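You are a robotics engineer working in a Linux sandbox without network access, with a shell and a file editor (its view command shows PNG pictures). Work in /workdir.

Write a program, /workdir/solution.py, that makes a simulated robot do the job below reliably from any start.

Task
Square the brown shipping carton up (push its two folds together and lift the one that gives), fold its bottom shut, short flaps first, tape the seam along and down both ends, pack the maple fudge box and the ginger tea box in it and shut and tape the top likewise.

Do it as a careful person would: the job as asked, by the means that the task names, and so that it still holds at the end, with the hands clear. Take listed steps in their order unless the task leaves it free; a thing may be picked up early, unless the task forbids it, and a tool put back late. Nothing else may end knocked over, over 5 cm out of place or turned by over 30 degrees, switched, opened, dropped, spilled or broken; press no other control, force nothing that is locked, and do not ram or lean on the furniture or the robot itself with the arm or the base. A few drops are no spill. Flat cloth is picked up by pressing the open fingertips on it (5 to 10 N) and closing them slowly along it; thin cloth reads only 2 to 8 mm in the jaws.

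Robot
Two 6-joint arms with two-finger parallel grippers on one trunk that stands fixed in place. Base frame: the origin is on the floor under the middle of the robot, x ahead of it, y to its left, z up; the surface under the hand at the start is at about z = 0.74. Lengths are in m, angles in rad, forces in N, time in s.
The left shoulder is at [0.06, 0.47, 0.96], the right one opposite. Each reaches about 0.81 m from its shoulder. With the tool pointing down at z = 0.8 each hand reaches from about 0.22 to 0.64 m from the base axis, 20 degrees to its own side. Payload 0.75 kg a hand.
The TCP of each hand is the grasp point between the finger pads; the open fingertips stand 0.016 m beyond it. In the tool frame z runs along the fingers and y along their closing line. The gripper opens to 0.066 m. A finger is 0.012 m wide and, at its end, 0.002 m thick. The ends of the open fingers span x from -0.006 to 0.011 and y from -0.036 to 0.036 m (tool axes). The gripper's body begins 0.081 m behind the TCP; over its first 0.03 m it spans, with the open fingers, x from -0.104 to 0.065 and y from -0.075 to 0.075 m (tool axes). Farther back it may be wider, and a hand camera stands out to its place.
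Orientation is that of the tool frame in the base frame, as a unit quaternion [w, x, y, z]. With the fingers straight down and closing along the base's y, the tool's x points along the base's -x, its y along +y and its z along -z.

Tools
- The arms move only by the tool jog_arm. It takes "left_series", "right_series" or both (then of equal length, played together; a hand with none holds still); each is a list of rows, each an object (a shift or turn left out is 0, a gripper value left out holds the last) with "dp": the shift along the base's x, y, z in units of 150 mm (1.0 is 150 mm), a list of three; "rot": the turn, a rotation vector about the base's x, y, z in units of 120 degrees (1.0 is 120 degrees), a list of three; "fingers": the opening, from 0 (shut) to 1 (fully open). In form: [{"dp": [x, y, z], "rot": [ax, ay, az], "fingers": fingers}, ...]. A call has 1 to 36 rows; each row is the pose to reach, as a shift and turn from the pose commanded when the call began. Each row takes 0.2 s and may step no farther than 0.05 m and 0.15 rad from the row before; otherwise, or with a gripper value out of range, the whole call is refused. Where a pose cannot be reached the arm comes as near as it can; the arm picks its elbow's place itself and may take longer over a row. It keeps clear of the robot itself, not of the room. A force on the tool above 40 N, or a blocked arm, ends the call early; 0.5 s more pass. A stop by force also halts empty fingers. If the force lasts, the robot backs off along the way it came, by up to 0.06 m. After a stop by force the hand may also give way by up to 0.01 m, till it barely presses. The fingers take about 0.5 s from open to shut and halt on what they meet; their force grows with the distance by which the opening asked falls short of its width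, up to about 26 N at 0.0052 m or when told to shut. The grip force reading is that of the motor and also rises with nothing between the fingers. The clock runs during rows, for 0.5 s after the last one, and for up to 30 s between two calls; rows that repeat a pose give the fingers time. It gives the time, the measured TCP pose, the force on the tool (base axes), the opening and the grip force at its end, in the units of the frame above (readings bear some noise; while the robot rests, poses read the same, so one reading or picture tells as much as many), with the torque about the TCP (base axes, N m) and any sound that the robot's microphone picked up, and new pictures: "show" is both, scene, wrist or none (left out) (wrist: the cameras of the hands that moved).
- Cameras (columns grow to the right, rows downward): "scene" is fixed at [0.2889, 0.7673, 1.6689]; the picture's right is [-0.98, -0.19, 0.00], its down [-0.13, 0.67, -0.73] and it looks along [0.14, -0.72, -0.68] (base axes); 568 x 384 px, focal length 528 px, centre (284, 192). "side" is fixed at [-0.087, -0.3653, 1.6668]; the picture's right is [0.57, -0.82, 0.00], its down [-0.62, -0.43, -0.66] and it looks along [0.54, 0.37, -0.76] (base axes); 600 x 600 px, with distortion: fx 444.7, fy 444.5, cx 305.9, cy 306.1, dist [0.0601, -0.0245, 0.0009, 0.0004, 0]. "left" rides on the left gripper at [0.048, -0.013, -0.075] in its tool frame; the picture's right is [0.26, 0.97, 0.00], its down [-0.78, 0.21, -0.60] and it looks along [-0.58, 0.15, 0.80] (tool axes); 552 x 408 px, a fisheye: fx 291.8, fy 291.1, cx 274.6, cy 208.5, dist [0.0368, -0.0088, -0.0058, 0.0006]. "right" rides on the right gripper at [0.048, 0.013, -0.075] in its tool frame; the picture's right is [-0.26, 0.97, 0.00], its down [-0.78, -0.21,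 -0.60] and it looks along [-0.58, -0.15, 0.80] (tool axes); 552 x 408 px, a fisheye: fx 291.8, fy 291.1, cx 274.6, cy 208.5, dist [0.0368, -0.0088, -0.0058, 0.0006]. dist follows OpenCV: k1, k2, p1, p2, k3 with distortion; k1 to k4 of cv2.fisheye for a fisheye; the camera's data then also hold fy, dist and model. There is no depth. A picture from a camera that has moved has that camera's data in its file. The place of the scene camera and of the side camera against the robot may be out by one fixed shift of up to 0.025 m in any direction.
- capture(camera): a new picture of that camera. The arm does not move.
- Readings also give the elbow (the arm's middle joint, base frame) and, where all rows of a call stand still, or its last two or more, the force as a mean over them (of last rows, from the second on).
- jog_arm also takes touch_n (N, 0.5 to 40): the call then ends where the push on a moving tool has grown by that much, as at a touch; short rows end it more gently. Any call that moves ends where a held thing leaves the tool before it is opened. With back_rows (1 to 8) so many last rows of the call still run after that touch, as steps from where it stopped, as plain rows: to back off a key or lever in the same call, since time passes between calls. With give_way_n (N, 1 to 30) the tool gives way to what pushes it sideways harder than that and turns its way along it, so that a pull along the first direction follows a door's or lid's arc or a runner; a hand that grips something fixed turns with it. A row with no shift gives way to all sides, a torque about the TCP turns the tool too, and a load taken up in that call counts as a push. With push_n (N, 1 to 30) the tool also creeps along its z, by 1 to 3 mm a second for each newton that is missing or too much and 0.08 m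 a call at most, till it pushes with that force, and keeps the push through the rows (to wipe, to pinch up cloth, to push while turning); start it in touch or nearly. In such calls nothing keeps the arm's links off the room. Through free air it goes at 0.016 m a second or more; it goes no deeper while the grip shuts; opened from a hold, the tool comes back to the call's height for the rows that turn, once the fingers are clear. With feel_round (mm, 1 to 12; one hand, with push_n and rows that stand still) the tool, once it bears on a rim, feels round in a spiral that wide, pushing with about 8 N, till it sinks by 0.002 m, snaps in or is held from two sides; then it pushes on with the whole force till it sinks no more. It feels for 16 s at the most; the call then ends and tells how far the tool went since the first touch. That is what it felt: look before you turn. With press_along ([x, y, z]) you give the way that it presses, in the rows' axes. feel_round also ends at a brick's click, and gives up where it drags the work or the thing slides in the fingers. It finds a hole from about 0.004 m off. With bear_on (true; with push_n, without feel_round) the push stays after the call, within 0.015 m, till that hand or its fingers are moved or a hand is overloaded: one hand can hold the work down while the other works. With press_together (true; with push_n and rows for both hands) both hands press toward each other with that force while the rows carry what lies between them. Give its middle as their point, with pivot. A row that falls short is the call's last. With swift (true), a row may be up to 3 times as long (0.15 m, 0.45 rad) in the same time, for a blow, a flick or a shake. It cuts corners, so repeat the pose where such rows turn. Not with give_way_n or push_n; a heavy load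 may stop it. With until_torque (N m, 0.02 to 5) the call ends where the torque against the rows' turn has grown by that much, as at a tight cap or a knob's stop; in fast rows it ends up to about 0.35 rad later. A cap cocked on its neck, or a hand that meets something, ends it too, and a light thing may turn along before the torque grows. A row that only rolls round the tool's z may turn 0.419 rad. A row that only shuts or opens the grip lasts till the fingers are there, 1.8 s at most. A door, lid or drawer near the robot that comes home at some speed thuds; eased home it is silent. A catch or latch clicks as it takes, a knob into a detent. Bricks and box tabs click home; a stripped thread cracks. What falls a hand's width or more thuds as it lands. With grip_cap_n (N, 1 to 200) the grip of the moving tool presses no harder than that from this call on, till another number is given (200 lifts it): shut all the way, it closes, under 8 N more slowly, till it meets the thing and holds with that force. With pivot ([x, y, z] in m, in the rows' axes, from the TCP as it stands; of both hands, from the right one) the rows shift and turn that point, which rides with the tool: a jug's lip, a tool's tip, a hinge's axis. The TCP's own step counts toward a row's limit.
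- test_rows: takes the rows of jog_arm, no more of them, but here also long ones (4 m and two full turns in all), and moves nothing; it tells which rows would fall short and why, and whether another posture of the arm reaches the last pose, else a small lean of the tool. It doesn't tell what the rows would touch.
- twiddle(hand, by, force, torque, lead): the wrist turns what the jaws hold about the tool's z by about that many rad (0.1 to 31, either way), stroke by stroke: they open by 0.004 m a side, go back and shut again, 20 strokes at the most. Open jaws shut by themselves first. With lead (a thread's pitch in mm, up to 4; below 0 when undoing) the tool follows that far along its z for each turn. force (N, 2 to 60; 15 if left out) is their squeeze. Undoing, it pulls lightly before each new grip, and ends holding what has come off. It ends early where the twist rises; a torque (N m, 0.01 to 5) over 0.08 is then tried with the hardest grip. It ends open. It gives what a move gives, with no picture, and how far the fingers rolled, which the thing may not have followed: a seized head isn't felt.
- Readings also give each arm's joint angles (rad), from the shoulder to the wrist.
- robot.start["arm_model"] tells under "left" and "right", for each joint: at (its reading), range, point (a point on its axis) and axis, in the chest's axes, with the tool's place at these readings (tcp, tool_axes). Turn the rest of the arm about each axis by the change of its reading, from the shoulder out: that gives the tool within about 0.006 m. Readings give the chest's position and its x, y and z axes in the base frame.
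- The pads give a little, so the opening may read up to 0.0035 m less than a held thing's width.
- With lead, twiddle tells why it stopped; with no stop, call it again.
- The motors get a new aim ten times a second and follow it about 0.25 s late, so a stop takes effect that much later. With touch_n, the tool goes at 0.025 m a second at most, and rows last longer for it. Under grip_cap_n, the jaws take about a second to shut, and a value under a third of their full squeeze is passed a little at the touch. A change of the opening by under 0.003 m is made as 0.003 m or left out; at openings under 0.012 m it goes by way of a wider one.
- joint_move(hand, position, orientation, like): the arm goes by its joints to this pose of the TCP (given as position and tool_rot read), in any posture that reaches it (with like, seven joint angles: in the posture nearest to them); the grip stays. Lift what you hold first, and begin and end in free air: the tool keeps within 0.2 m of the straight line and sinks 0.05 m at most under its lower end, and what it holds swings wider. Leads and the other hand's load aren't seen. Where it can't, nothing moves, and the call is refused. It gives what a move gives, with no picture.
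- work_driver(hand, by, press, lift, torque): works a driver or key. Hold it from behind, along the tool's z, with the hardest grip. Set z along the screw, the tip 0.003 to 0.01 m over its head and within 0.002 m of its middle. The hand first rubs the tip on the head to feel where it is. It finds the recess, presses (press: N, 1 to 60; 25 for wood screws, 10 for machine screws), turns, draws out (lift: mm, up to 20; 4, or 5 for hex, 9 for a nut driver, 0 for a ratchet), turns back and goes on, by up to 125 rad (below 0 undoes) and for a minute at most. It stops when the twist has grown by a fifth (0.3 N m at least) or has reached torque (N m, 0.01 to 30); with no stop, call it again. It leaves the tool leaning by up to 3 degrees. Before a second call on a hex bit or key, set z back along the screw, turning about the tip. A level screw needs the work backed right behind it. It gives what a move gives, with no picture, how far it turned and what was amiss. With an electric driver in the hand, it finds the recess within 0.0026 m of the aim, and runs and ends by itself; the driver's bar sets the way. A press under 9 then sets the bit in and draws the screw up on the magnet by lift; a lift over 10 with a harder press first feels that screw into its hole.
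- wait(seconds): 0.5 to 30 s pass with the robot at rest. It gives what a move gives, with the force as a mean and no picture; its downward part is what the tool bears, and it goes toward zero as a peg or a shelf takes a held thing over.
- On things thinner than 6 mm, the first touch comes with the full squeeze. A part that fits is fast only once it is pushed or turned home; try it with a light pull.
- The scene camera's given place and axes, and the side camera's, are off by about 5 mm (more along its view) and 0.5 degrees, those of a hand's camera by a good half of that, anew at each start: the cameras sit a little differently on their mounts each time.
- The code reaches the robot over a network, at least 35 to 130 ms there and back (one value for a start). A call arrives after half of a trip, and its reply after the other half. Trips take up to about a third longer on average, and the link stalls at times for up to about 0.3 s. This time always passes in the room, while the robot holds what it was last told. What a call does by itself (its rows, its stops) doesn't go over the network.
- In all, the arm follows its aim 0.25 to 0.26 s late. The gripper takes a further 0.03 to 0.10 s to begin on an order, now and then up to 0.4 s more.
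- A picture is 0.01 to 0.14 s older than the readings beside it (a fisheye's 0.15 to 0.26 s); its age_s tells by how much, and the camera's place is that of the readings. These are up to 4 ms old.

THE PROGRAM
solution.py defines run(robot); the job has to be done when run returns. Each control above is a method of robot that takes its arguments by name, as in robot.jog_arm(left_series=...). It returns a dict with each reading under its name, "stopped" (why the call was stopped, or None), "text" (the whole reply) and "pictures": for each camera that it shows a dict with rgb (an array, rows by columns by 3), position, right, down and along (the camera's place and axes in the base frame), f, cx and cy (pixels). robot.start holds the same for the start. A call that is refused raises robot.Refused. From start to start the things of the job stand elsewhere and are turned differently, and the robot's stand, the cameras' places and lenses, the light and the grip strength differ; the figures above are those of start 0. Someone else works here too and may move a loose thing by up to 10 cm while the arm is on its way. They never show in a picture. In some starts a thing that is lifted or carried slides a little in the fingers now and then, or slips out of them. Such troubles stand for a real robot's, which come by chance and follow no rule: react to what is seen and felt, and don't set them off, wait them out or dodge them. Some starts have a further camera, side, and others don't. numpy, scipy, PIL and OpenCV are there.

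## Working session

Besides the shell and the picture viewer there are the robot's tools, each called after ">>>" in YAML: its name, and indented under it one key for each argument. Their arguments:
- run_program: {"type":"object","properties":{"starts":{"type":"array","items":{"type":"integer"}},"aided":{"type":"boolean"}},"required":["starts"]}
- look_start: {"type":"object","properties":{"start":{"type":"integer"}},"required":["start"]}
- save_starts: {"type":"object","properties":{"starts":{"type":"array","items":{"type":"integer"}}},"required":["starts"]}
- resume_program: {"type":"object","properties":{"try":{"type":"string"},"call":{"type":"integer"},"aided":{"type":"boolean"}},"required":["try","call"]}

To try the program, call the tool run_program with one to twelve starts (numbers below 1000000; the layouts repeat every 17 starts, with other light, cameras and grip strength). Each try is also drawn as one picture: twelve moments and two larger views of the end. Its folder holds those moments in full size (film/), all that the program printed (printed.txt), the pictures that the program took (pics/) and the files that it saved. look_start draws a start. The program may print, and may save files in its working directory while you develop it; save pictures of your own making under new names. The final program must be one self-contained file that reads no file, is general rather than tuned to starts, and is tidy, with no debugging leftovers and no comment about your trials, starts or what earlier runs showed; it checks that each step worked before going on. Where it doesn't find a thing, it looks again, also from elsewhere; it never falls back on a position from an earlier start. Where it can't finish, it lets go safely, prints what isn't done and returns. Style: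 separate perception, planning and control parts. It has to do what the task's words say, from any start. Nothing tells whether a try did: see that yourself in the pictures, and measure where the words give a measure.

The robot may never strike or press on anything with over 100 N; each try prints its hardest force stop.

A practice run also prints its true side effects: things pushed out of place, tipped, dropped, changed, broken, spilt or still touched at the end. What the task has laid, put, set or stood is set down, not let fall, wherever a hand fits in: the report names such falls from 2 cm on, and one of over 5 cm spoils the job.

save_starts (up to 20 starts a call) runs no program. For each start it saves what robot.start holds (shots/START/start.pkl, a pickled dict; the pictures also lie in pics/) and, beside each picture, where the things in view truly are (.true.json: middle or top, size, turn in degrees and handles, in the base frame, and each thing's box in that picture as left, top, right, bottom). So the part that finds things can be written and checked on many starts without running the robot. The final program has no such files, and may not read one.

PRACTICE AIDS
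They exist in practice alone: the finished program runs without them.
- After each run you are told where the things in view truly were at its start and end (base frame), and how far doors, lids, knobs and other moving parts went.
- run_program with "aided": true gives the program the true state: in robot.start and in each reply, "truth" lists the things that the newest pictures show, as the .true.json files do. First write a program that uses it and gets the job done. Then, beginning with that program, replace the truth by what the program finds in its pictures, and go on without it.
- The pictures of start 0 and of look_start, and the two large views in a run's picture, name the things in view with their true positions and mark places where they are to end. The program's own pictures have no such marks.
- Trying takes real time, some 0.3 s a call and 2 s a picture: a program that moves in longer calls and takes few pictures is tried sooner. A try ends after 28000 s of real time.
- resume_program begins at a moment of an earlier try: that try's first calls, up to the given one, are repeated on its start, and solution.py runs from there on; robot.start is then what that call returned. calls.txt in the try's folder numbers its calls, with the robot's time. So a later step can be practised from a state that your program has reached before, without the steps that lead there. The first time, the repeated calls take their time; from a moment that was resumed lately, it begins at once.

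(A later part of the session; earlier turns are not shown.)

```bash
cd /workdir; cat src/f_job.py
```

```text
# =====================================================================================
# The job
# =====================================================================================

SEEN = 0.4                                   # least agreement of a picture with a thing found in it
PACKING = WORK.moved(-0.02, 0.09, -90)       # where the carton stands while it is packed
ATTEMPTS = 6

# What the tape may be heard to do while a strip begins, is held, is laid, ends and is torn off.
BEGINS, HOLDS, RUNS, ENDS, TEARS, ANYTHING = '.*rip', '(rip)*', '(rip)+', 'rip.*', '.*snap', '.*'


class Thing:
    """What is known of a thing: where it was last seen, what it may look like and which hands look at it.

    It is sought within `span` of its place at first, and turned by up to `turn` in the end;
    an agreement of `sure` ends the search."""

    def __init__(self, name, shapes, hands, guess, turn, span=0.03, sure=SEEN):
        self.name, self.hands, self.turn, self.span, self.sure = name, hands, turn, span, sure
        self.place, self.shape, self.expected, self.home = guess, shapes[0], (), None
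        self.sides = shapes if len(shapes) > 1 else ()

    @property
    def middle(self):
        return self.place.world(self.shapes[0].spots.mean(0) * (1, 1, 0.7))

    @property
    def shapes(self):
        return self.sides or (*self.expected, self.shape)

    @property
    def fallen_over(self):
        return self.shape is not self.sides[0]

    @property
    def astray(self):
        return not self.home or self.fallen_over or not self.place.near(self.home, 0.035, 15)

    def expect(self, place, *shapes):
        self.place, self.expected = place, shapes

    def note(self, seen):
        self.place, self.shape, self.expected = seen.place._replace(yaw=wrap(seen.place.yaw)), seen.shape, ()


class Job:
    def __init__(self, robot):
        self.rig = Rig(robot)
        left_side = WORK.moved(0.04, 0.25)
        self.carton = Thing('carton', [FLAT], ('left', 'right'), WORK.moved(0.02, -0.1, -90), 45)
        self.tray = Thing('tray', [TRAY], ('left',), left_side, 90)
        self.fudge = Thing('maple fudge box', [FUDGE, FUDGE_TOPPLED], ('left',), left_side, 90, 0.09, 0.58)
        self.tea = Thing('ginger tea box', [TEA, TEA_TOPPLED], ('left',), left_side, 90, 0.09, 0.5)
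        self.gun = Thing('tape gun', [GUN, GUN_UPTURNED, *GUNS_ON_EDGE], ('right',), WORK.moved(0, -0.45), 180)
        self.leaflet = None
        self.seat, self.felt = GUN_GRASP, ZERO   # how the gun is seen to be held, and the correction felt
        self.strip_laid = False
        self.held = {}                           # for a hand that carries a thing: the thing, and how to set it down

    @property
    def form(self):
        return self.carton.shape.form

    # ---- Looking ----

    def sightings(self, thing):
        """Ever wider searches from more and more viewpoints, each with the agreement that would settle the matter."""
        pose = top_view if len(thing.hands) == 1 else side_view
        for variant, aside in ((0, ZERO), (1, ZERO), (2, ZERO), (2, -0.16 * Y), (1, 0.16 * Y), (0, 0.16 * X)):
            views = self.rig.look_from(**{hand: pose(hand, thing.middle + aside, variant) for hand in thing.hands})
            for span, turn, enough in ((thing.span, 12, SEEN + 0.1), (0.16 + 0.05 * variant, thing.turn, SEEN)):
                seen = best(locate(views, shape, Place(*thing.place + aside), span, turn) for shape in thing.shapes)
                yield seen, views, max(enough, thing.sure)

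    def search(self, thing):
        """Update the thing's place; returns the views that show it."""
        found = []
        for seen, views, enough in self.sightings(thing):
            found.append((seen, views))
            seen, views = max(found, key=lambda each: each[0].score)
            if seen.score > enough:
                break
        require(seen.score > SEEN, f'the {thing.name} is not seen as it should be')
        thing.note(seen)
        return views

    def find(self, thing):
        """Search for a thing until it shows where the look was aimed, so that no finger hides a part of it."""
        for _ in range(4):
            aimed, views = thing.place, self.search(thing)
            if thing.place.near(facing(aimed, thing.place.yaw), 0.04, 12):
                return views
        raise Setback(f'the pictures of the {thing.name} do not agree')

    def see_carton(self):
        """Find the carton, and measure what can still move on it."""
        carton = self.carton
        views = self.find(carton)
        if carton.shape is not FLAT and self.form.height != ON_BOTTOM and self.form.flaps[0] < 80:
            carton.note(measure_walls(views, carton))
        if self.form.height:
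            carton.note(measure_flaps(views, carton))
        return views

    def see_box(self, box):
        """Find a box, and tell its true ends from the lines printed on it."""
        views = self.find(box)
        box.note(best(fit(views, box.shape, box.place.moved(along, 0)) for along in np.linspace(-0.032, 0.032, 9)))

    def see_gun(self, gun):
        """Find the gun; once it is astray, it takes several viewpoints to tell which side is up."""
        self.search(gun)
        if gun.astray:
            views = [self.rig.look_from(right=top_view('right', gun.middle, variant))[0] for variant in (1, 2, 0)]
            seen = best(locate(views, shape, gun.place, 0.1, 180) for shape in gun.sides)
            gun.note(seen)
            require(seen.score > 0.8 * SEEN, 'the pictures of the tape gun do not agree')

    def still_there(self, thing, views):
        place = refine(views, thing.shape, thing.place)
        return place.near(thing.place, 0.008, 4) and max(agreement(view, thing.shape, place) for view in views) > 0.22

    def approach(self, thing, planner, *later):
        """Bring the hands to a plan's start, planning anew if the thing is no longer where it was."""
        for _ in range(3):
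            plan, planned = planner(), thing.place
            self.rig.enter(plan, *later)
            if self.still_there(thing, self.rig.look(*[hand for hand in SHOULDER if getattr(plan['hover'], hand)])):
                return plan
            {self.gun: self.see_gun, self.fudge: self.see_box, self.tea: self.see_box}.get(thing, self.find)(thing)
            if thing.place.near(planned, 0.004, 2):
                self.rig.enter(plan, *later)
                return plan
        raise Setback(f'the {thing.name} does not stay in place')

    def pinch(self, plan, hand):
        self.rig.follow(plan['pinch'], grip_cap_n=FULL_GRIP)
        require(0.001 < self.rig.arms[hand].gap < 0.009, 'the fingers closed beside the edge they were to pinch')

    def calibrate(self):
        """Calibrate both arms on the flat carton and the tray."""
        rig, marks = self.rig, (self.carton, self.tray)
        for thing, hand in zip(marks, ('right', 'left')):
            rig.arms[hand].calibration = Calibration(hand)
            for _ in range(2):
                views = rig.look_from(**{hand: top_view(hand, thing.middle)})
                thing.note(locate(views, thing.shape, thing.place, 0.22, thing.turn))
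            rig.swing_to(hand, [side_view(hand, WORK.p)])
        views = []
        for hand, target in (('right', self.carton.middle), ('left', (self.carton.middle + self.tray.middle) / 2)):
            for pose in calibration_views(hand, target) + [side_view(hand, self.carton.middle)]:
                views += rig.look_from(**{hand: pose})
        sightings = {}
        for thing in marks:
            found = [(view, locate([view], thing.shape, thing.place, 0.06, 10)) for view in views]
            sightings[thing.shape] = [(view, seen.place) for view, seen in found if seen.score > 0.3]
            require(len(sightings[thing.shape]) >= 3, f'the {thing.name} is not seen')
        places = calibrate(list(rig.arms.values()), views, sightings)
        for thing in marks:
            thing.place = places[thing.shape]
        require(sum(agreement(view, FLAT, self.carton.place) > SEEN for view in views) >= len(views) - 2,
                'the pictures of the carton do not agree')

    def survey(self):
        self.see_gun(self.gun)
        self.gun.home = self.gun.place
        behind = WORK.moved(0.24, -0.12, -90)
        views = self.rig.look_from(right=viewpoint('right', behind.at(0, 0, 0.08), 40, 0.3, 1.3),
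                                   left=viewpoint('left', behind.at(0, 0, 0.08), -50, 0.4, 1.3))
        self.leaflet = locate(views, LEAFLET, behind, 0.22, 20)

    # ---- Making room ----

    def room_ahead(self):
        """The x up to which the table is free in front of the leaflet."""
        score, place, _ = self.leaflet
        if score < SEEN:
            return WORK.x + 0.14
        along = np.clip((WORK.y - place.y) / place.u[1] + vec(-0.2, 0.2), -0.21, 0.21)
        return (place.x + along * place.u[0]).min()

    def squaring_place(self):
        return Place(min(WORK.x + 0.01, self.room_ahead() - 0.16), max(self.gun.place.y + 0.405, WORK.y - 0.105), -90)

    def taping_place(self):
        return Place(np.clip(self.room_ahead() - 0.15, WORK.x - 0.02, WORK.x + 0.015), WORK.y - 0.005, -4)

    def slide_tray(self, goal, tolerance):
        tray = self.tray
        for _ in range(3):
            if tray.place.near(facing(goal, tray.place.yaw), tolerance, 15):
                return
            plan = self.approach(tray, lambda: plan_tray_slide(tray.place, facing(goal, tray.place.yaw)))
            tray.home = tray.home or tray.place
            self.rig.follow(plan['touch'])
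            self.rig.unload('left')
            self.pinch(plan, 'left')
            self.rig.follow(plan['slide'], plan['leave'])
            tray.expect(goal)
            self.find(tray)
        raise Setback('the tray does not slide to its place')

    def clear_tray(self):
        self.find(self.tray)
        y = max(self.squaring_place().y + 0.345, WORK.y + 0.3) + tray_half_width(self.tray.place)
        if self.tray.place.y < y:
            self.slide_tray(Place(WORK.x + 0.04, y, self.tray.place.yaw), 0.035)

    def restore_tray(self):
        carton, home = self.carton, self.tray.home
        if not home:
            return
        limit = home.y - tray_half_width(home) - SIDE - 0.02
        if carton.place.y > limit:
            plan = self.approach(carton, lambda: plan_push_aside(carton.place, carton.place.y - limit + 0.02))
            self.rig.follow(plan['push'], plan['leave'])
            carton.expect(carton.place._replace(y=limit - 0.02))
            self.find(carton)
            require(carton.place.y < limit, "the carton is still in the tray's place")
        self.find(self.tray)
        self.slide_tray(home, 0.025)

    # ---- Erecting and folding ----

    def align_carton(self):
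        carton, goal = self.carton, self.squaring_place()
        for _ in range(5):
            self.find(carton)
            if carton.place.near(goal.moved(-0.01, 0), 0.025, 4):
                return
            beyond = goal.moved(0, 0, np.clip(goal.yaw - carton.place.yaw, -3, 3))
            plan = self.approach(carton, lambda: plan_drag(carton.place, beyond))
            self.rig.follow(plan['press'], plan['slide'], plan['leave'])
            carton.expect(goal)
        raise Setback('the flat carton does not slide into reach')

    def square(self):
        rig, carton = self.rig, self.carton
        if carton.shape is FLAT:
            self.align_carton()
        if self.form.wall < 85:
            plan = self.approach(carton, lambda: plan_square(carton.place))
            carton.expect(carton.place, *map(lying_tube, range(10, 80, 7)))
            rig.follow(plan['lower'], plan['touch'])
            rig.skim('right')
            rig.follow(plan['push'])
            require(carton.shape is not FLAT or norm(rig.left.pose.p - rig.right.pose.p) > 0.36, 'the fold did not give')
            rig.follow(*[plan[leg] for leg in ('lift', 'ease', 'clear', 'bend', 'leave')])
            carton.expect(carton.place, *map(lying_tube, (92, 85, 78, 99)))
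            self.see_carton()
        require(self.form.wall >= 85, 'the carton springs back out of square')

    def stand(self):
        rig, carton = self.rig, self.carton
        if not self.form.height:
            goal = Place(min(self.squaring_place().x, WORK.x - 0.01), WORK.y + 0.01, -90)
            plan = self.approach(carton, lambda: plan_stand(carton.place, self.form.wall, goal))
            self.pinch(plan, 'right')
            carton.expect(goal, *[standing_carton(ON_FLAPS, OPEN, wall) for wall in (91, 84, 98)])
            rig.follow(plan['tip'], plan['land'], plan['leave'])
            self.see_carton()
        require(self.form.height, 'the carton does not stand')

    def swing(self, goal, tolerance):
        """Have the open carton at this place."""
        carton = self.carton
        if not carton.place.near(goal, tolerance, 8):
            plan = self.approach(carton, lambda: plan_swing(carton.place, self.form.height, goal))
            self.pinch(plan, 'right')
            self.rig.follow(plan['move'], plan['leave'])
            carton.expect(goal)
            self.find(carton)
        require(carton.place.near(goal, tolerance, 8), 'the open carton does not slide into reach')

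    def fold_short_flaps(self):
        """Returns the leg by which the right hand, which holds them down, lets them go."""
        carton, height = self.carton, self.form.height
        self.swing(WORK.moved(-0.01, 0.05, -90), 0.07)
        plan = self.approach(carton, lambda: plan_short_flaps(carton.place, height))
        carton.expect(carton.place, *[standing_carton(height, (55, 55, 0, 0), wall) for wall in (90, 82, 98)])
        self.rig.follow(plan['lower'], plan['fold'], plan['hold'], plan['clear'])
        return plan['leave']

    def fold(self):
        rig, carton, goal = self.rig, self.carton, self.taping_place()
        height, (*_, first, second) = self.form.height, self.form.flaps
        if second < 20:
            release = [self.fold_short_flaps()] if first < 20 else []
            pinched = plan_first_long_flap(carton.place, height, first, goal)
            pushed = plan_second_long_flap(carton.place, height)
            rig.enter(pinched)
            require(not release or short_flap_down(*rig.look('left'), carton.place, height), 'a short flap has sprung up')
            self.pinch(pinched, 'left')
            carton.expect(carton.place, *[standing_carton(height, (*CREASED[:3], angle)) for angle in (40, 0)])
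            rig.follow(pinched['fold'], *release)
            rig.enter(pushed)
            rig.follow(pushed['lower'], pushed['fold'], pinched['ease'], pushed['leave'])
            rig.swing_to('right', [side_view('right', carton.middle)])
            rig.follow(pinched['slide'], pinched['leave'])
            carton.expect(goal, standing_carton(height, CREASED))
            self.see_carton()
        require(min(self.form.flaps[2:]) >= 20, 'the long flaps are not folded in')

    def crease(self):
        """Have the carton at the taping place, with its long flaps low enough for one hand to shut both."""
        rig, carton, height, goal = self.rig, self.carton, self.form.height, self.taping_place()
        if not carton.place.near(goal, 0.025, 6) and self.form.flaps[2] < 70:
            plan = self.approach(carton, lambda: plan_first_long_flap(carton.place, height, self.form.flaps[2], goal))
            self.pinch(plan, 'left')
            rig.follow(plan['slide'], plan['leave'])
            carton.expect(goal)
            self.see_carton()
            require(carton.place.near(goal, 0.025, 6), 'the carton does not slide to where it can be taped')
        if min(self.form.flaps[2:]) < 48:
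            plan = self.approach(carton, lambda: plan_crease(carton.place, height, min(self.form.flaps[2:])))
            rig.follow(plan['lower'], plan['fold'], plan['leave'])
            carton.expect(carton.place, standing_carton(height, (88, 88, 54, 54)))
            self.see_carton()
        require(min(self.form.flaps[2:]) > 40, 'the long flaps spring back too far')

    def close_seam(self):
        rig, carton, height = self.rig, self.carton, self.form.height
        plan = self.approach(carton, lambda: plan_close_seam(carton.place, height))
        rig.follow(plan['press'])
        views = rig.look_from(right=lid_view(carton.place, height))
        shut = measure_flaps(views, locate(views, standing_carton(height, SHUT), carton.place, 0.015, 4), least=40)
        carton.expect(carton.place.toward(shut.place, 0.5), standing_carton(height, SHUT))
        require(min(shut.shape.form.flaps) > 80 and shut.place.near(carton.place, 0.007, 2.5),
                'the flaps are not shut under the hand')

    # ---- Taping ----

    def fetch_gun(self):
        """Have the gun lying at its own place, on its plate."""
        rig, gun = self.rig, self.gun
        for _ in range(7):
            self.see_gun(gun)
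            if not gun.astray:
                return
            plan = self.approach(gun, lambda: plan_fetch_gun(gun.place, gun.shape, gun.home))
            for name in list(plan)[1:]:
                gun.expect(Place(*rig.right.pose.p[:2], gun.place.yaw))
                rig.follow(plan[name])
                require(name != 'grasp' or 0.0195 < rig.right.gap < 0.045, "the tape gun's handle is not in the fingers")
        raise Setback('the tape gun does not come back to its place')

    def take_gun(self):
        plan = self.approach(self.gun, lambda: plan_take_gun(self.gun.place),
                             plan_tape(self.carton.place, self.form.height, GUN_GRASP))
        self.rig.follow(plan['grasp'])
        require(0.0195 < self.rig.right.gap < 0.0235, "the tape gun's handle is not square in the fingers")
        self.rig.follow(plan['slide'])
        self.seat, self.felt, self.held['right'] = GUN_GRASP, ZERO, (self.gun, self.abandon_strip)
        self.rig.follow(plan['lift'], plan['hang'])

    def return_gun(self):
        self.see_grasp()
        plan = plan_return_gun(self.gun.home, self.seat)
        self.rig.follow(plan['bring'], plan['lay'])
        del self.held['right']
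        self.gun.expect(self.gun.home)
        self.rig.follow(plan['slide'], plan['leave'])

    def abandon_strip(self):
        pose = self.rig.right.pose
        if self.carton.place.local(pose.p)[1] > -0.125:
            self.rig.follow(plan_abandon_strip(pose, self.carton.place, self.form.height, self.grasp))
        self.return_gun()

    @property
    def grasp(self):
        return self.seat.shifted(self.felt)

    def see_grasp(self):
        self.seat = gun_seat(*self.rig.look('right'), GUN_GRASP)
        require(self.rig.right.gap > 0.018, 'the tape gun has left the fingers')

    def feel_grasp(self):
        """Correct the gun's seat in the fingers from the hand's height while the roller bears on the lid."""
        arm = self.rig.right
        up = self.seat.R @ arm.pose.R[2]
        above = arm.pose.p[2] + up @ (ROLLER - self.grasp.p) - (TABLE + self.form.height + LID + 0.012)
        require(abs(above) < 0.014 and norm(arm.error[:2]) < 0.011 and arm.gap < 0.0235,
                'the roller does not run on the lid')
        self.felt = np.clip(self.felt + up * above, -0.012, 0.012)

    def roll(self, sounds, *legs):
        """Follow legs of the taping plan, listening for the tape coming off the roll and for its tearing."""
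        plan = plan_tape(self.carton.place, self.form.height, self.grasp)
        heard = re.findall(r'\b(rip|snap)\b', self.rig.follow(*[plan[leg] for leg in legs]))
        require(re.fullmatch(sounds, ''.join(heard)), f'the tape does not sound right ({legs[-1]}: {heard})')
        return heard

    def lay_strip(self):
        rig, place, height = self.rig, self.carton.place, self.form.height
        wedge, steady = plan_close_seam(place, height), plan_steady(place, height)
        self.see_grasp()
        require(self.seat.distance(GUN_GRASP, 0.016, 0.14) < 1, 'the tape gun has slid in the fingers')
        self.roll(ANYTHING, 'bring')
        self.see_grasp()
        self.roll(ANYTHING, 'behind')
        self.roll(BEGINS, 'far_press', 'far_wall', 'far_ease')
        self.felt = X * (gun_seat(*rig.look('right'), GUN_GRASP).p - self.seat.p)
        self.roll(HOLDS, 'far_edge')
        self.feel_grasp()
        self.roll(RUNS, 'first_half')
        self.feel_grasp()
        rig.follow(wedge['leave'])
        self.roll(RUNS, 'second_half')
        self.feel_grasp()
        rig.enter(steady)
        rig.follow(steady['press'])
        self.roll(HOLDS, 'near_edge')
        rig.sink('right')
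        torn = self.roll(ENDS, 'near_press', 'near_wall')[-1] == 'snap'
        self.strip_laid = True
        self.carton.expect(place, taped_carton(height))
        self.roll(ANYTHING if torn else TEARS, 'near_ease', 'tear')
        self.roll(ANYTHING, 'leave')
        self.return_gun()
        rig.follow(steady['leave'])

    def tape(self):
        if not self.strip_laid:
            self.fetch_gun()
            self.crease()
            self.close_seam()
            self.take_gun()
            self.lay_strip()
        views, place, height = self.see_carton(), self.carton.place, self.form.height
        self.strip_laid = False
        require(tape_cover(views, place, height) > 0.85, 'the tape does not hold the whole seam')
        for view, end in zip(self.rig.look_from(**end_views(place, height)), (-1, 1)):
            require(tail_cover(view, place, height, end) > 0.7, 'the tape does not run down both ends')

    # ---- Turning and packing ----

    def turn_over(self):
        carton = self.carton
        if self.form.height == ON_FLAPS:
            self.fetch_gun()
            plan = self.approach(carton, lambda: plan_turn_over(carton.place, self.taping_place()))
            self.rig.follow(*[plan[leg] for leg in ('squeeze', 'lift', 'roll', 'lower', 'land', 'leave')])
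            carton.note(Sighting(1, self.taping_place(), standing_carton(ON_BOTTOM, OPEN)))
        if tape_cover(self.find(carton), carton.place, ON_FLAPS) > 0.7:
            carton.shape = taped_carton(ON_FLAPS)
            raise Setback('the carton is still upside down')

    def packed(self, box):
        along, across, _ = abs(self.carton.place.local(box.place.p))
        return along < END - 0.03 and across < SIDE

    def right_box(self, box, other):
        plan = self.approach(box, lambda: plan_right_box(righting_place(box.place, self.tray.place, other.place),
                                                         box.sides[1]))
        self.rig.follow(plan['press'], plan['tip'], plan['leave'])
        self.see_box(box)
        require(not box.fallen_over, f'the {box.name} lies on its side')

    def room_beside(self, box):
        """The side of the carton that is free for a second box."""
        carton = self.carton
        self.see_box(box)
        if not free_side(box.place, box.shape, carton.place):
            plan = self.approach(carton, lambda: plan_tilt(carton.place))
            self.pinch(plan, 'left')
            self.rig.follow(plan['move'], plan['leave'])
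            self.find(carton)
            self.see_box(box)
        side = free_side(box.place, box.shape, carton.place)
        require(side, f'the {box.name} leaves no room beside it')
        return side

    def carry_box(self, box, plan):
        rig = self.rig
        rig.follow(plan['lower'])
        rig.follow(plan['grasp'], grip_cap_n=GENTLE_GRIP)
        require(-0.007 < rig.left.gap - 2 * box.shape.blocks[0].half[1] < 0.004,
                f'the {box.name} is not in the fingers')
        self.held['left'] = box, lambda: rig.follow(plan_put_back(plan, rig.left.pose))
        rig.follow(plan['lift'], plan['carry'], plan['enter'], plan['stand'])
        del self.held['left']
        rig.follow(plan['leave'])

    def fetch_box(self, box, other):
        """Have the box standing where the hand can take it without touching the carton."""
        crowded = box.place.y < PACKING.y + END + 0.11
        if crowded:
            self.swing(PACKING._replace(y=max(box.place.y - END - 0.18, WORK.y - 0.14)), 0.02)
        if box.fallen_over:
            self.right_box(box, other)
        if crowded:
            self.carry_box(box, self.approach(box, lambda: plan_return_box(box.place, box.shape, box.home)))
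            box.expect(box.home)
            self.see_box(box)

    def pack(self, box, other):
        carton = self.carton
        for each in (other, box):
            if not each.home:
                each.expect(self.tray.place)
                self.see_box(each)
                each.home = each.place
            elif each is box:
                self.see_box(box)
        if not self.packed(box):
            self.fetch_box(box, other)
            self.swing(PACKING, 0.02)
            side = self.room_beside(other) if self.packed(other) else 1
            plan = self.approach(box, lambda: plan_pack(box.place, box.shape, carton.place, side))
            require(self.still_there(carton, self.rig.look_from(right=side_view('right', carton.middle))),
                    'the carton has moved')
            self.carry_box(box, plan)
            box.expect(carton.place.moved(0, side * 0.032))
            self.find(box)
            self.find(carton)
        require(self.packed(box), f'the {box.name} is not in the carton')

    # ---- The whole ----

    def steps(self):
        return [('find the carton and the tray', self.calibrate), ('find the tape gun', self.survey),
                ('make room', self.clear_tray), ('square the carton up', self.square),
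                ('stand it bottom up', self.stand), ('fold the bottom shut', self.fold),
                ('tape the bottom', self.tape), ('turn the carton over', self.turn_over),
                ('pack the maple fudge box', lambda: self.pack(self.fudge, self.tea)),
                ('pack the ginger tea box', lambda: self.pack(self.tea, self.fudge)),
                ('fold the top shut', self.fold), ('tape the top', self.tape),
                ('put the tray back', self.restore_tray), ('put the tape gun back', self.fetch_gun)]

    def let_go(self):
        """Set down what is still held and bring both hands clear."""
        for hand in ('right', 'left'):
            arm = self.rig.arms[hand]
            thing, put_down = self.held.get(hand, (None, None))
            for _ in range(2):
                if hand in self.held and arm.gap > 0.018:
                    with suppress(Setback):
                        put_down()
                        break
            if self.held.pop(hand, None):
                thing.expect(Place(*arm.pose.backed(-0.05).p[:2], thing.place.yaw))
            with suppress(Setback):
                self.rig.withdraw(hand)

    def attempt(self, name, step):
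        for attempt in range(ATTEMPTS):
            try:
                if attempt and self.leaflet:
                    self.see_carton()
                step()
                return True
            except Setback as setback:
                print(f'Setback while trying to {name}: {setback}')
                self.let_go()
        return False


def run(robot):
    job = Job(robot)
    steps = job.steps()
    while steps and job.attempt(*steps[0]):
        del steps[0]
    print('Not done: ' + ', '.join(name for name, _ in steps) if steps else 'The carton is packed and taped.')
```

```bash
cd /workdir; cat src/e_ctl.py
```

```text
# =====================================================================================
# Control: following plans with soft, lagging arms
# =====================================================================================

JOINT_STIFFNESS = vec(65, 190, 220, 70, 150, 15)
GENTLE_GRIP, FULL_GRIP = 10, 200


class Setback(Exception):
    """A step did not come out as planned."""


class Refusal(Setback):
    """The robot would not make a move, or not all of it."""


def require(condition, complaint):
    if not condition:
        raise Setback(complaint)


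class Arm:
    """One arm's readings and calibration, and the commands that bring its soft joints to a pose."""

    def __init__(self, hand, reply):
        self.hand, self.calibration = hand, Calibration(hand)
        self.trim, self.travel, self.load = ZERO, np.zeros(6), np.zeros(6)
        self.read(reply)
        self.restart()

    def read(self, reply):
        w, x, y, z = reply[self.hand + '_tool_rot']
        self.reading = Way(vec(*reply[self.hand + '_position']), Rotation.from_quat([x, y, z, w]).as_matrix())
        self.q = inverse(self.hand, self.reading, np.delete(reply[self.hand + '_joint angles'], 2))
        self.gap = reply[self.hand + '_finger_gap']

    def restart(self):
        """Go on from where the arm has got to."""
        self.command, self.aim, self.q_aim = self.reading, self.pose, self.q + self.calibration.joints
        self.load = np.zeros(6)

    @property
    def pose(self):
        return self.calibration.pose(self.q)

    @property
    def error(self):
        return self.pose.p - self.aim.p

    def _give(self):
        """How far the joints stay from their command, from friction, weight and the expected load."""
        q = self.q_aim
        fore = rot_y(q[1] + q[2])
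        twist = fore @ rot_z(SENSE[self.hand] * q[3])
        tool = HAND * (twist @ rot_y(q[4]))[:, 2]
        moment = np.cross(tool, -Z)
        upper, lower = (rot_y(q[1]) @ UPPER_ARM)[0], FOREARM * fore[0, 2]
        droop = vec(0, 0, 0, 65 * moment @ fore[:, 2], 22 * moment @ twist[:, 1], 0)
        rising = vec(-1.2, 4.5, 2, -3, -4, -2.5)
        falling = vec(1.2, 70 * upper + 66 * lower + 27 * tool[0], 55 * lower + 4 * tool[0], 3, 4, 2.5)
        friction = (rising + falling + self.travel * (rising - falling)) / 2
        return (droop + friction) / 1000 + jacobian(self.hand, q).T @ self.load / JOINT_STIFFNESS

    def order(self, way, near=None):
        """The pose to command so that the tool arrives at `way`."""
        q = inverse(self.hand, self.calibration.on_arm(way.shifted(self.trim)), self.q_aim if near is None else near)
        self.travel = np.clip(self.travel + (q - self.q_aim) / 0.002, -1, 1)
        self.q_aim, self.aim = q, way
        return forward(self.hand, q - self.calibration.joints - self._give()).opened(way.grip)

    def steps_to(self, way, leg):
        change = 0 if way.load is None else norm(way.load[:3] - self.load[:3]) / 2.01
        return int(np.ceil(max(1, change, self.aim.distance(way, leg.step, leg.turn))))

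    def rows_to(self, way, count):
        start, load = self.aim, self.load
        end_load = load if way.load is None else np.pad(way.load, (0, 6 - len(way.load)))
        rows = []
        for t in np.arange(1, count + 1) / count:
            self.load = load + t * (end_load - load)
            rows.append(self.order(start.toward(way, t)))
        return rows


class Rig:
    """Both arms and their cameras."""

    def __init__(self, robot):
        self.robot = robot
        self.arms = {hand: Arm(hand, robot.start) for hand in SHOULDER}
        self.left, self.right = self.arms['left'], self.arms['right']

    def call(self, tool, **arguments):
        try:
            reply = getattr(self.robot, tool)(**arguments)
        except self.robot.Refused as refusal:
            raise Refusal(f'the robot refused a move ({refusal})') from refusal
        if 'left_position' in reply:
            for arm in self.arms.values():
                arm.read(reply)
        return reply

    def _jog(self, arms, rows, **options):
        """Send rows, each a commanded pose per arm, in as many calls as it takes; returns the replies' text."""
        fine, last = [], [arm.command for arm in arms]
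        for row in rows:
            count = int(max(a.distance(b, 0.048, 0.145) for a, b in zip(last, row))) + 1
            fine += [[a.toward(b, (i + 1) / count) for a, b in zip(last, row)] for i in range(count)]
            last = row
        text = ''
        while fine:
            series = {arm.hand + '_series': [] for arm in arms}
            for count, row in enumerate(fine[:36], 1):
                for arm, way in zip(arms, row):
                    entry = dict(dp=((way.p - arm.command.p) / 0.15).tolist(),
                                 rot=(rotvec(way.R @ arm.command.R.T) / rad(120)).tolist())
                    series[arm.hand + '_series'].append(entry if way.grip is None else dict(entry, fingers=float(way.grip)))
                if any(arm.command.distance(way, np.inf, 2.0) > 1 for arm, way in zip(arms, row)):
                    break
            reply = self.call('jog_arm', **series, **options)
            fine, text = fine[count:], text + reply['text'] + '\n'
            for arm, way in zip(arms, row):
                arm.command = way
            if reply['stopped'] or 'out of reach' in reply['text']:
                for arm in arms:
                    arm.restart()
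                require(not reply['stopped'], f"a move ended early ({reply['stopped']})")
                raise Refusal('a pose is out of reach')
        return text

    def follow(self, *legs, **options):
        text = ''
        for leg in legs:
            arms, paths = zip(*[(arm, path) for arm, path in zip((self.left, self.right), leg) if path])
            rows = []
            for i in range(max(map(len, paths))):
                ways = [path[min(i, len(path) - 1)] for path in paths]
                count = max(arm.steps_to(way, leg) for arm, way in zip(arms, ways))
                rows += zip(*[arm.rows_to(way, count) for arm, way in zip(arms, ways)])
            text += self._jog(arms, rows, **options)
            for _ in range(leg.settle):
                self._settle(arms)
        return text

    def _settle(self, arms):
        astray = [arm for arm in arms if norm(arm.error) > 0.0015]
        for arm in astray:
            arm.trim = np.clip(arm.trim - 0.8 * arm.error, -0.015, 0.015)
        if astray:
            self._jog(astray, [[arm.order(arm.aim) for arm in astray]])

    def _nudge(self, arm, height):
        arm.trim = arm.trim + height * Z
        self._jog([arm], [[arm.command.shifted(height * Z)]])

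    def skim(self, hand):
        """Raise a fingertip that has stuck on the table until it slides on to its aim."""
        arm = self.arms[hand]
        for _ in range(3):
            if norm(arm.error[:2]) > 0.01:
                self._nudge(arm, 0.0015)

    def unload(self, hand):
        """Raise fingertips just clear of what they have come down on."""
        arm = self.arms[hand]
        self._nudge(arm, np.clip(arm.error[2] + 0.002, 0, 0.008))

    def sink(self, hand):
        """Lower a hand that has stayed above its aim."""
        arm = self.arms[hand]
        if arm.error[2] > 0.002:
            self._nudge(arm, -min(arm.error[2], 0.008))

    def rise(self, *hands):
        """Lift the hands straight out of the work, as far as their joints go."""
        ways = {}
        for arm in map(self.arms.get, hands):
            way = raised(arm.hand, arm.aim)
            if way.p[2] > arm.aim.p[2] + 0.055:
                ways[arm.hand] = [within_limits(arm.hand, arm.aim.toward(way, t), arm.q_aim) for t in (0.3, 0.6, 1)]
        if ways:
            with suppress(Refusal):
                self.follow(Leg(**ways, step=0.035))

    def withdraw(self, hand):
        """Loosen the fingers, draw them back from whatever they touch and lift the hand."""
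        arm = self.arms[hand]
        loose = arm.pose.opened(min(1, (arm.gap + 0.02) / OPENING)).loaded()
        with suppress(Refusal):
            self.follow(Leg(**{hand: [loose] * 4 + [loose.backed(0.04)]}, step=0.012))
        self.rise(hand)

    def _swing(self, arm, path):
        q = posture(arm.hand, path, arm.q)[0]
        arm.trim, arm.load = ZERO, np.zeros(6)
        command = arm.order(path[0].opened(None), q)
        x, y, z, w = Rotation.from_matrix(command.R).as_quat().tolist()
        try:
            reply = self.call('joint_move', hand=arm.hand, position=command.p.tolist(), orientation=[w, x, y, z],
                              like=np.insert(q - arm.calibration.joints, 2, 0).tolist())
            require(not reply['stopped'], f"a move ended early ({reply['stopped']})")
        except Setback:
            arm.restart()
            raise
        arm.command = command

    def swing_to(self, hand, path):
        """Go by the joints to the path's first pose, in the posture that suits the whole path."""
        arm = self.arms[hand]
        if arm.aim.distance(path[0], 0.002, 0.01) < 1 and len(path) == 1:
            return
        self.rise(hand)
        try:
            self._swing(arm, path)
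        except Refusal:
            self._swing(arm, [top_view(hand, SHOULDER[hand] + (0.35, 0, -0.2))])
            self._swing(arm, path)

    def enter(self, plan, *later):
        """Come down from above to the plan's `hover` leg, in postures that suit the later plans too."""
        for hand in SHOULDER:
            if getattr(plan['hover'], hand):
                path = [way for each in (plan, *later) for leg in each.values() for way in getattr(leg, hand)]
                self.swing_to(hand, [raised(hand, path[0])] + path)
        self.follow(plan['hover'])

    def look(self, *hands):
        self.call('wait', seconds=0.5)
        return [View(self.call('capture', camera=hand)['pictures'][hand], self.arms[hand]) for hand in hands]

    def look_from(self, **poses):
        self.rise(*poses)
        for hand, way in poses.items():
            self.swing_to(hand, [way])
        shut = {hand: [way] * 3 for hand, way in poses.items() if self.arms[hand].gap < 0.064}
        if shut:
            self.follow(Leg(**shut))
        return self.look(*poses)
```

```bash
cd /workdir; sed -n 1,300p src/d_plan.py
```

```text
# =====================================================================================
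# Planning: each plan is a dict of legs, in the order in which they are followed
# =====================================================================================

Leg = namedtuple('Leg', 'left right step turn settle', defaults=((), (), 0.026, 0.1, 0))

WORK = Place(0.42, -0.07, 0)                 # the middle of the space that both hands reach well


def tip_at(point, R, grip=None, load=None, x=TIP[0], y=0.0):
    """The pose that puts a point of the fingers' ends on `point`."""
    return Way(point - R @ vec(x, y, TIP[2]), R, grip, load)


def carried(way, start, goal, t=1.0):
    """The pose of a hand that has gone along with a thing a share t of the way between two places."""
    place = start.toward(goal, t)
    return way._replace(p=place.world(start.local(way.p)), R=place.R @ start.R.T @ way.R)


def carrying(way, start, goal):
    return [carried(way, start, goal, t) for t in np.linspace(0, 1, 7)]


def facing(place, yaw):
    """The same place of a thing that looks alike after half a turn, with its yaw nearest to this one."""
    return place._replace(yaw=yaw + wrap(place.yaw - yaw, 180))


def raised(hand, way):
    """The pose lifted above everything on the table."""
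    wrist = way.backed(HAND).p - SHOULDER[hand]
    lifted = np.r_[wrist[:2] * min(1, 0.51 / norm(wrist[:2])), max(wrist[2], 0.27)]
    return way.shifted(lifted - wrist).loaded()


def within_reach(hand, way):
    """The pose with the wrist leant toward the shoulder as far as it takes to reach it."""
    axis = unit(np.cross(way.p - SHOULDER[hand], Z))
    leant = [way.turned(way.p, axis, lean) for lean in range(0, 46, 3)]
    return next((way for way in leant if reach(hand, way) < 0.58), leant[-1])


def viewpoint(hand, target, swing, radius, height, roll=0):
    """A pose that shows the target between the open fingers; the wrist is placed about the shoulder."""
    wrist = np.r_[(SHOULDER[hand] + radius * heading(swing))[:2], height]
    sight = unit(target - wrist)
    R = frame(sight, np.cross(heading(swing + 90), sight)) @ rot_z(rad(roll)) @ rot_y(rad(15))
    way = Way(wrist + HAND * R[:, 2], R, 1, ZERO)
    if inverse(hand, way)[4] > Q_MAX[4] - 0.15 and radius > 0.25:
        return viewpoint(hand, target, swing, radius - 0.02, height, roll)
    return way


def side_view(hand, target, variant=0):
    swing, radius, height = ((12, 0.33, 1.29), (20, 0.45, 1.25), (35, 0.28, 1.33))[variant]
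    return viewpoint(hand, target, swing if hand == 'right' else -swing - 18, radius + 0.04 * (hand == 'left'), height)


def top_view(hand, target, variant=0):
    to_target = (target - SHOULDER[hand])[:2]
    swing, back, roll = ((0, 0, 0), (10, 0.08, 45), (-10, 0.08, -45))[variant]
    return viewpoint(hand, target, azimuth(to_target) + swing, np.clip(norm(to_target), 0.33, 0.5) - back, 1.25, roll)


def lid_view(carton, height):
    return viewpoint('right', carton.at(0.02, 0, height + LID), 33, 0.42, height + 1.16)


def end_views(carton, height):
    """Poses from which the left hand sees the near end wall and the right hand the far one."""
    return dict(left=viewpoint('left', carton.at(-END, 0, height), -76, 0.4, height + 1.1),
                right=viewpoint('right', carton.at(END, 0, height), 18, 0.55, 1.15, 170))


def calibration_views(hand, target):
    swing = azimuth(target - SHOULDER[hand])
    return [viewpoint(hand, target, swing + aside, *rest) for aside, *rest in
            ((0, 0.5, 1.23, 0), (-20, 0.42, 1.22, 80), (0, 0.33, 1.33, 150), (0, 0.25, 1.18, 0), (20, 0.42, 1.22, -80))]


def plan_stroke(hand, touch, load, shift):
    """Bring the fingertips against a thing, which bears on them with the load, and move on with it."""
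    def leg(*ways, **pace):
        return Leg(**{hand: [within_reach(hand, way) for way in ways]}, **pace)

    end = touch.shifted(shift)
    return dict(hover=leg(touch.shifted(0.04 * unit(load) + 0.03 * Z), settle=1),
                push=leg(touch.shifted(0.015 * unit(load)), touch, touch.loaded(load), end.loaded(load), step=0.008),
                leave=leg(end, end.backed(0.06), step=0.015))


def tray_half_width(tray):
    """How far the tray extends from its middle along the base's y."""
    return abs(tray.R[1]) @ TRAY.blocks[0].half


def plan_tray_slide(tray, goal):
    """Pinch the rim where the line of travel leaves the tray on its left, and slide it over the table."""
    line = unit((goal.p - tray.p) * np.sign(goal.y - tray.y) + 0.05 * Y)

    def on_rim(out, distance):
        along = np.cross(Z, out)
        aside = np.clip(distance * (line @ along) / max(line @ out, 0.1), -0.06, 0.06)
        way = tip_at(tray.p + distance * out + aside * along + 0.004 * Z, frame(between(80, -out, -Z), along), 0.4, ZERO)
        return line @ out - 40 * max(0, reach('left', way) - 0.57), way

    sides = (tray.u, 0.103), (-tray.u, 0.103), (tray.v, 0.133), (-tray.v, 0.133)
    pinch = max((on_rim(*side) for side in sides), key=lambda option: option[0])[1]
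    slide = carrying(pinch.opened(0), tray, goal)
    return dict(hover=Leg([pinch.shifted(0.07 * Z).opened(1)], settle=1),
                touch=Leg([pinch, pinch.loaded(2.5 * Z)], step=0.012),
                pinch=Leg([pinch] * 2 + [pinch.opened(0)] * 4),
                slide=Leg(slide, step=0.01),
                leave=Leg([slide[-1].opened(0.4)] * 3 + [slide[-1].opened(0.4).shifted(0.1 * Z)], step=0.015))


def plan_drag(flat, goal):
    """Press on the flat carton and slide it; it takes both hands to turn it."""
    def press(hand, x, y, pitch):
        inward = heading(-100 if hand == 'left' else 90)
        R = frame(between(pitch, inward, -Z), inward)
        return [tip_at(flat.toward(goal, t).at(x, y, 0.011), R, 0.3, ZERO, x=0) for t in np.linspace(0, 1, 7)]

    paths = dict(left=press('left', -0.15, np.clip(0.4 - flat.at(-0.15, 0)[0], -0.04, 0.04), 68),
                 right=press('right', 0.06, 0.02, 75))
    if max(reach('left', way) for way in paths['left']) > 0.59:
        goal = goal._replace(yaw=flat.yaw, y=goal.y + 0.02)
        paths = dict(right=press('right', *0.08 * unit(flat.local(goal.p))[:2], 70))

    def leg(stage, **pace):
        return Leg(**{hand: stage(path) for hand, path in paths.items()}, **pace)

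    return dict(hover=leg(lambda path: [path[0].shifted(0.06 * Z).opened(1)], settle=1),
                press=leg(lambda path: [path[0], path[0].loaded(4 * Z)], step=0.008),
                slide=leg(lambda path: [way.loaded(4 * Z + 2.5 * unit(path[0].p - path[-1].p)) for way in path],
                          step=0.008, turn=0.04),
                leave=leg(lambda path: [path[-1], path[-1].shifted(0.06 * Z)], step=0.015))


def plan_square(flat):
    """The left hand backs one fold while the right pushes the other, lifts it and bends it past square."""
    u = flat.u
    left_fold, hinge = flat.at(-0.185, 0), flat.at(0.035, 0, BOARD)

    def left(push, z, bearing=0):
        R = frame(between(44, u, -Z), -flat.v)
        return tip_at(left_fold + push * u + z * Z, R, 0, bearing * Z, y=0.0025 * np.sign(R[2, 1]))

    def right(angle, radius, push=0.0, bearing=0):
        R = frame(between(50, -u, -Z), -flat.v)
        point = hinge + radius * between(angle, u, Z) - push * u
        return tip_at(point, R, 0.15, bearing * Z, y=0.0075 * np.sign(R[2, 1]))

    def lift(*stages):
        return Leg([left(push / 5, 0.001, 1) for _, push in stages],
                   [right(angle, 0.15 - angle * 7e-5, push) for angle, push in stages], step=0.005)

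    return dict(hover=Leg([left(-0.015, 0.05)], [right(18, 0.173)]),
                lower=Leg([left(-0.012, 0.012)], [right(6, 0.163)], step=0.012, settle=2),
                touch=Leg([left(-0.012, 0.001, 1.5), left(0, 0.001, 1.5)],
                          [right(1.6, 0.162, 0, 1.5), right(1.9, 0.15, 0.004, 1.5)], step=0.003),
                push=lift((3, 0.03), (5, 0.045), (10, 0.045), (20, 0.036)),
                lift=lift((33, 0.02), (45, 0.02), (58, 0.012), (70, 0.012), (86, 0.01), (98, 0.01)),
                ease=Leg([left(-0.015, 0.004)], [right(108, 0.141, 0.006)], step=0.004),
                clear=Leg([left(-0.05, 0.02), left(-0.16, 0.15)], step=0.015),
                bend=Leg(right=[right(angle, 0.146, 0.003) for angle in (118, 128) + (136,) * 40], step=0.006),
                leave=Leg(right=[right(*stage) for stage in ((125, 0.149), (110, 0.15), (95, 0.152), (80, 0.158),
                                                             (70, 0.2))], step=0.008))


def plan_stand(flat, angle, goal):
    """Pinch the upper bottom flap, tip the tube up clear of the table and stand it on its top flaps."""
    tube, shear = flat.moved(END - 0.185, 0), 2 * SIDE * np.cos(rad(angle))
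    middle = tube.at(shear / 2, 0, SIDE + BOARD / 2)
    grasp = Way(tube.at(shear + 0.05, -SIDE_RIM - 0.06, 2 * SIDE * np.sin(rad(angle)) + BOARD / 2),
                frame(between(20, tube.v, -tube.u), tube.u), 0)
    slanted = grasp.turned(grasp.p, -tube.u, 15).opened(0.7)

    def tipped(t, clearance):
        rise = (SIDE + BOARD / 2) * (np.cos(rad(90 * t)) - 1) + ON_FLAPS * np.sin(rad(90 * t)) + clearance
        return carried(grasp.turned(middle, -tube.u, 90 * t).shifted(rise * Z), tube, goal, t)

    return dict(hover=Leg(right=[slanted.backed(0.06)], settle=2),
                pinch=Leg(right=[slanted] + [slanted.opened(0)] * 4, step=0.01),
                tip=Leg(right=[tipped(t, min(0.02, 0.04 * t)) for t in np.linspace(1 / 6, 1, 9)], step=0.01),
                land=Leg(right=[tipped(1, 0.02)] * 2 + [tipped(1, -0.002)], step=0.006),
                leave=Leg(right=[tipped(1, z).opened(0.5) for z in (0, 0, 0, 0.055)], step=0.015))


def flap_push(carton, height, wall, angle, radius, aside, torque, R, grip=0, finger=0.0):
    """A fingertip on the outer face of a flap at that angle, bearing the crease's torque."""
    out, distance, rim, _ = WALLS[wall]
    out = carton.R @ out
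    normal = between(angle - 90, Z, -out)
    point = carton.at(0, 0, height + rim) + distance * out + radius * between(angle, Z, -out) + 0.002 * normal
    corner = np.tanh(5 * normal @ R)
    return tip_at(point + aside, R, grip, normal * torque / radius,
                  x=TIP[0] - 0.005 * corner[0], y=finger - 0.002 * corner[1])


def plan_short_flaps(carton, height):
    """Fold both short flaps at once and in one line, as an open tube shears easily.

    Each hand straddles its flap and pushes with a pad; the open right hand then holds both down."""
    u, v = carton.u, carton.v
    holding = frame(between(75, -u, -Z), -v)
    outer = 0.034 * np.sign(holding[:, 1] @ u)

    def push(wall, angle, creep, *hand):
        torque = np.interp(angle, (0, 15, 90), (0, 0.18, 0.18))
        return flap_push(carton, height, wall, angle, 0.058 + creep * max(angle, 0) / 90, 0.012 * v, torque, *hand)

    def left(angle):
        R = frame(between(45, between(25, u, v), -Z), -between(115, u, v))
        grip = np.interp(angle, (60, 88), (0.7, 0))
        return push(0, angle, -0.017, R, grip, -0.035 * grip * np.sign(R[2, 1]))

    def right(angle):
        return push(1, angle, 0.008, holding, 1, outer)

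    hold = tip_at(carton.at(0.0156, 0.018, height + 0.0288), holding, 1, 3.5 * Z - u, y=outer)
    sweep = (-20, 0, 15, 30, 45, 60, 69, 78, 88)
    return dict(hover=Leg([left(-28).shifted(0.05 * Z)], [right(-28).shifted(0.05 * Z)], settle=1),
                lower=Leg([left(-22)], [right(-22)], step=0.015, settle=1),
                fold=Leg([left(a) for a in sweep], [right(a) for a in sweep], step=0.007),
                hold=Leg([left(93)], [hold], step=0.004, settle=1),
                clear=Leg([left(93).shifted(d).loaded() for d in (0.02 * Z - 0.01 * u, 0.11 * Z - 0.03 * u)], step=0.015),
                leave=Leg(right=[hold.shifted(d).loaded() for d in (0.03 * Z, 0.13 * Z + 0.035 * u)], step=0.015))


def plan_first_long_flap(carton, height, rest, goal):
    """Pinch the end of the long flap that rests at the given angle, fold it, and slide the carton by it."""
    hinge = carton.at(-0.094, -SIDE, height + SIDE_RIM)

    def at(angle, grip=0):
        return Way(hinge + 0.058 * Z, frame(between(25, carton.u, -Z), -Z), grip, ZERO).turned(hinge, -carton.u, angle)

    released = carried(at(45, 0.3), carton, goal)
    return dict(hover=Leg([at(rest, 0.7).backed(0.06)], settle=1),
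                pinch=Leg([at(rest, 0.7)] + [at(rest)] * 4, step=0.012),
                fold=Leg([at(angle) for angle in np.linspace(rest, 80, 7)], step=0.007),
                ease=Leg([at(65), at(55)]),
                slide=Leg(carrying(at(55), carton, goal), step=0.01),
                leave=Leg([released.opened(0)] + [released] * 3 + [released.backed(0.06)], step=0.01))


def long_flap_sweep(carton, height, wall, rest, aside, R):
    """The stages of a fingertip that folds a long flap flat and holds it so, to set its crease."""
    def at(angle):
        return flap_push(carton, height, wall, angle, 0.058, aside, np.interp(angle - rest, (0, 50), (0, 0.5)), R)

    start, back = at(rest - 20), at(35).loaded()
    return dict(hover=[start.shifted(0.05 * Z)], lower=[start],
                fold=[at(angle) for angle in np.linspace(rest, 90, 7)] + [at(90)] * 25,
                leave=[at(65).loaded(), back, back.shifted(0.06 * Z)])


SWEEP_PACE = dict(hover={}, lower=dict(step=0.015, settle=1), fold=dict(step=0.007), leave=dict(step=0.015))


def plan_second_long_flap(carton, height):
    right = long_flap_sweep(carton, height, 3, 0, -0.01 * carton.u, frame(between(50, -carton.u, -Z), -carton.v))
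    return {stage: Leg(right=right[stage], **pace) for stage, pace in SWEEP_PACE.items()}


def plan_crease(carton, height, rest):
    """Press both long flaps flat at once, each hand from its own side."""
    left, right = (long_flap_sweep(carton, height, wall, rest, ZERO, frame(between(42, inward, -Z), -carton.u))
                   for wall, inward in ((3, -carton.v), (2, carton.v)))
    return {stage: Leg(left[stage], right[stage], **pace) for stage, pace in SWEEP_PACE.items()}


# The tape gun and the tool that holds it, in the gun's own axes about its middle.
GUN_WEIGHT, GUN_HALF_WIDTH = 4.5, 0.029
GUN_MASS_CENTRE, ROLLER = vec(0.02, -0.005, 0), vec(0.137, -0.051, 0)
GUN_GRASP = Way(vec(-0.055, -0.017, 0.004), frame(-Z, -X))
CARRIED = 0.06                               # the roller's height over the table on the way to and from the carton


def gun_pose(grasp, roller, travel, lean, force=ZERO, pry=0):
    """The hand's pose for a place of the roller, the handle leaning along the travel.

    The jaws alone cannot press the roller sideways; twisted by `pry` they act as a spring that does."""
    x, y = -between(lean, Z, travel), -between(lean, travel, -Z)
    G = np.c_[x, y, np.cross(x, y)]
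    weight = -GUN_WEIGHT * Z
    torque = np.cross(G @ (ROLLER - grasp.p), force) + np.cross(G @ (GUN_MASS_CENTRE - grasp.p), weight)
    return Way(roller + G @ (grasp.p - ROLLER), G @ grasp.R @ rot_z(rad(pry)), 0, np.r_[force + weight, torque])


def gun_grip(gun, grasp=GUN_GRASP):
    """The hand on the handle of the gun that lies on its side."""
    return Way(gun.world(grasp.p + GUN_HALF_WIDTH * Z), gun.R @ grasp.R, 0, ZERO)


def gun_lift(gun, grasp):
    """The slide to where the wrist has room, then the roll over the gun's lower edge until it hangs."""
```

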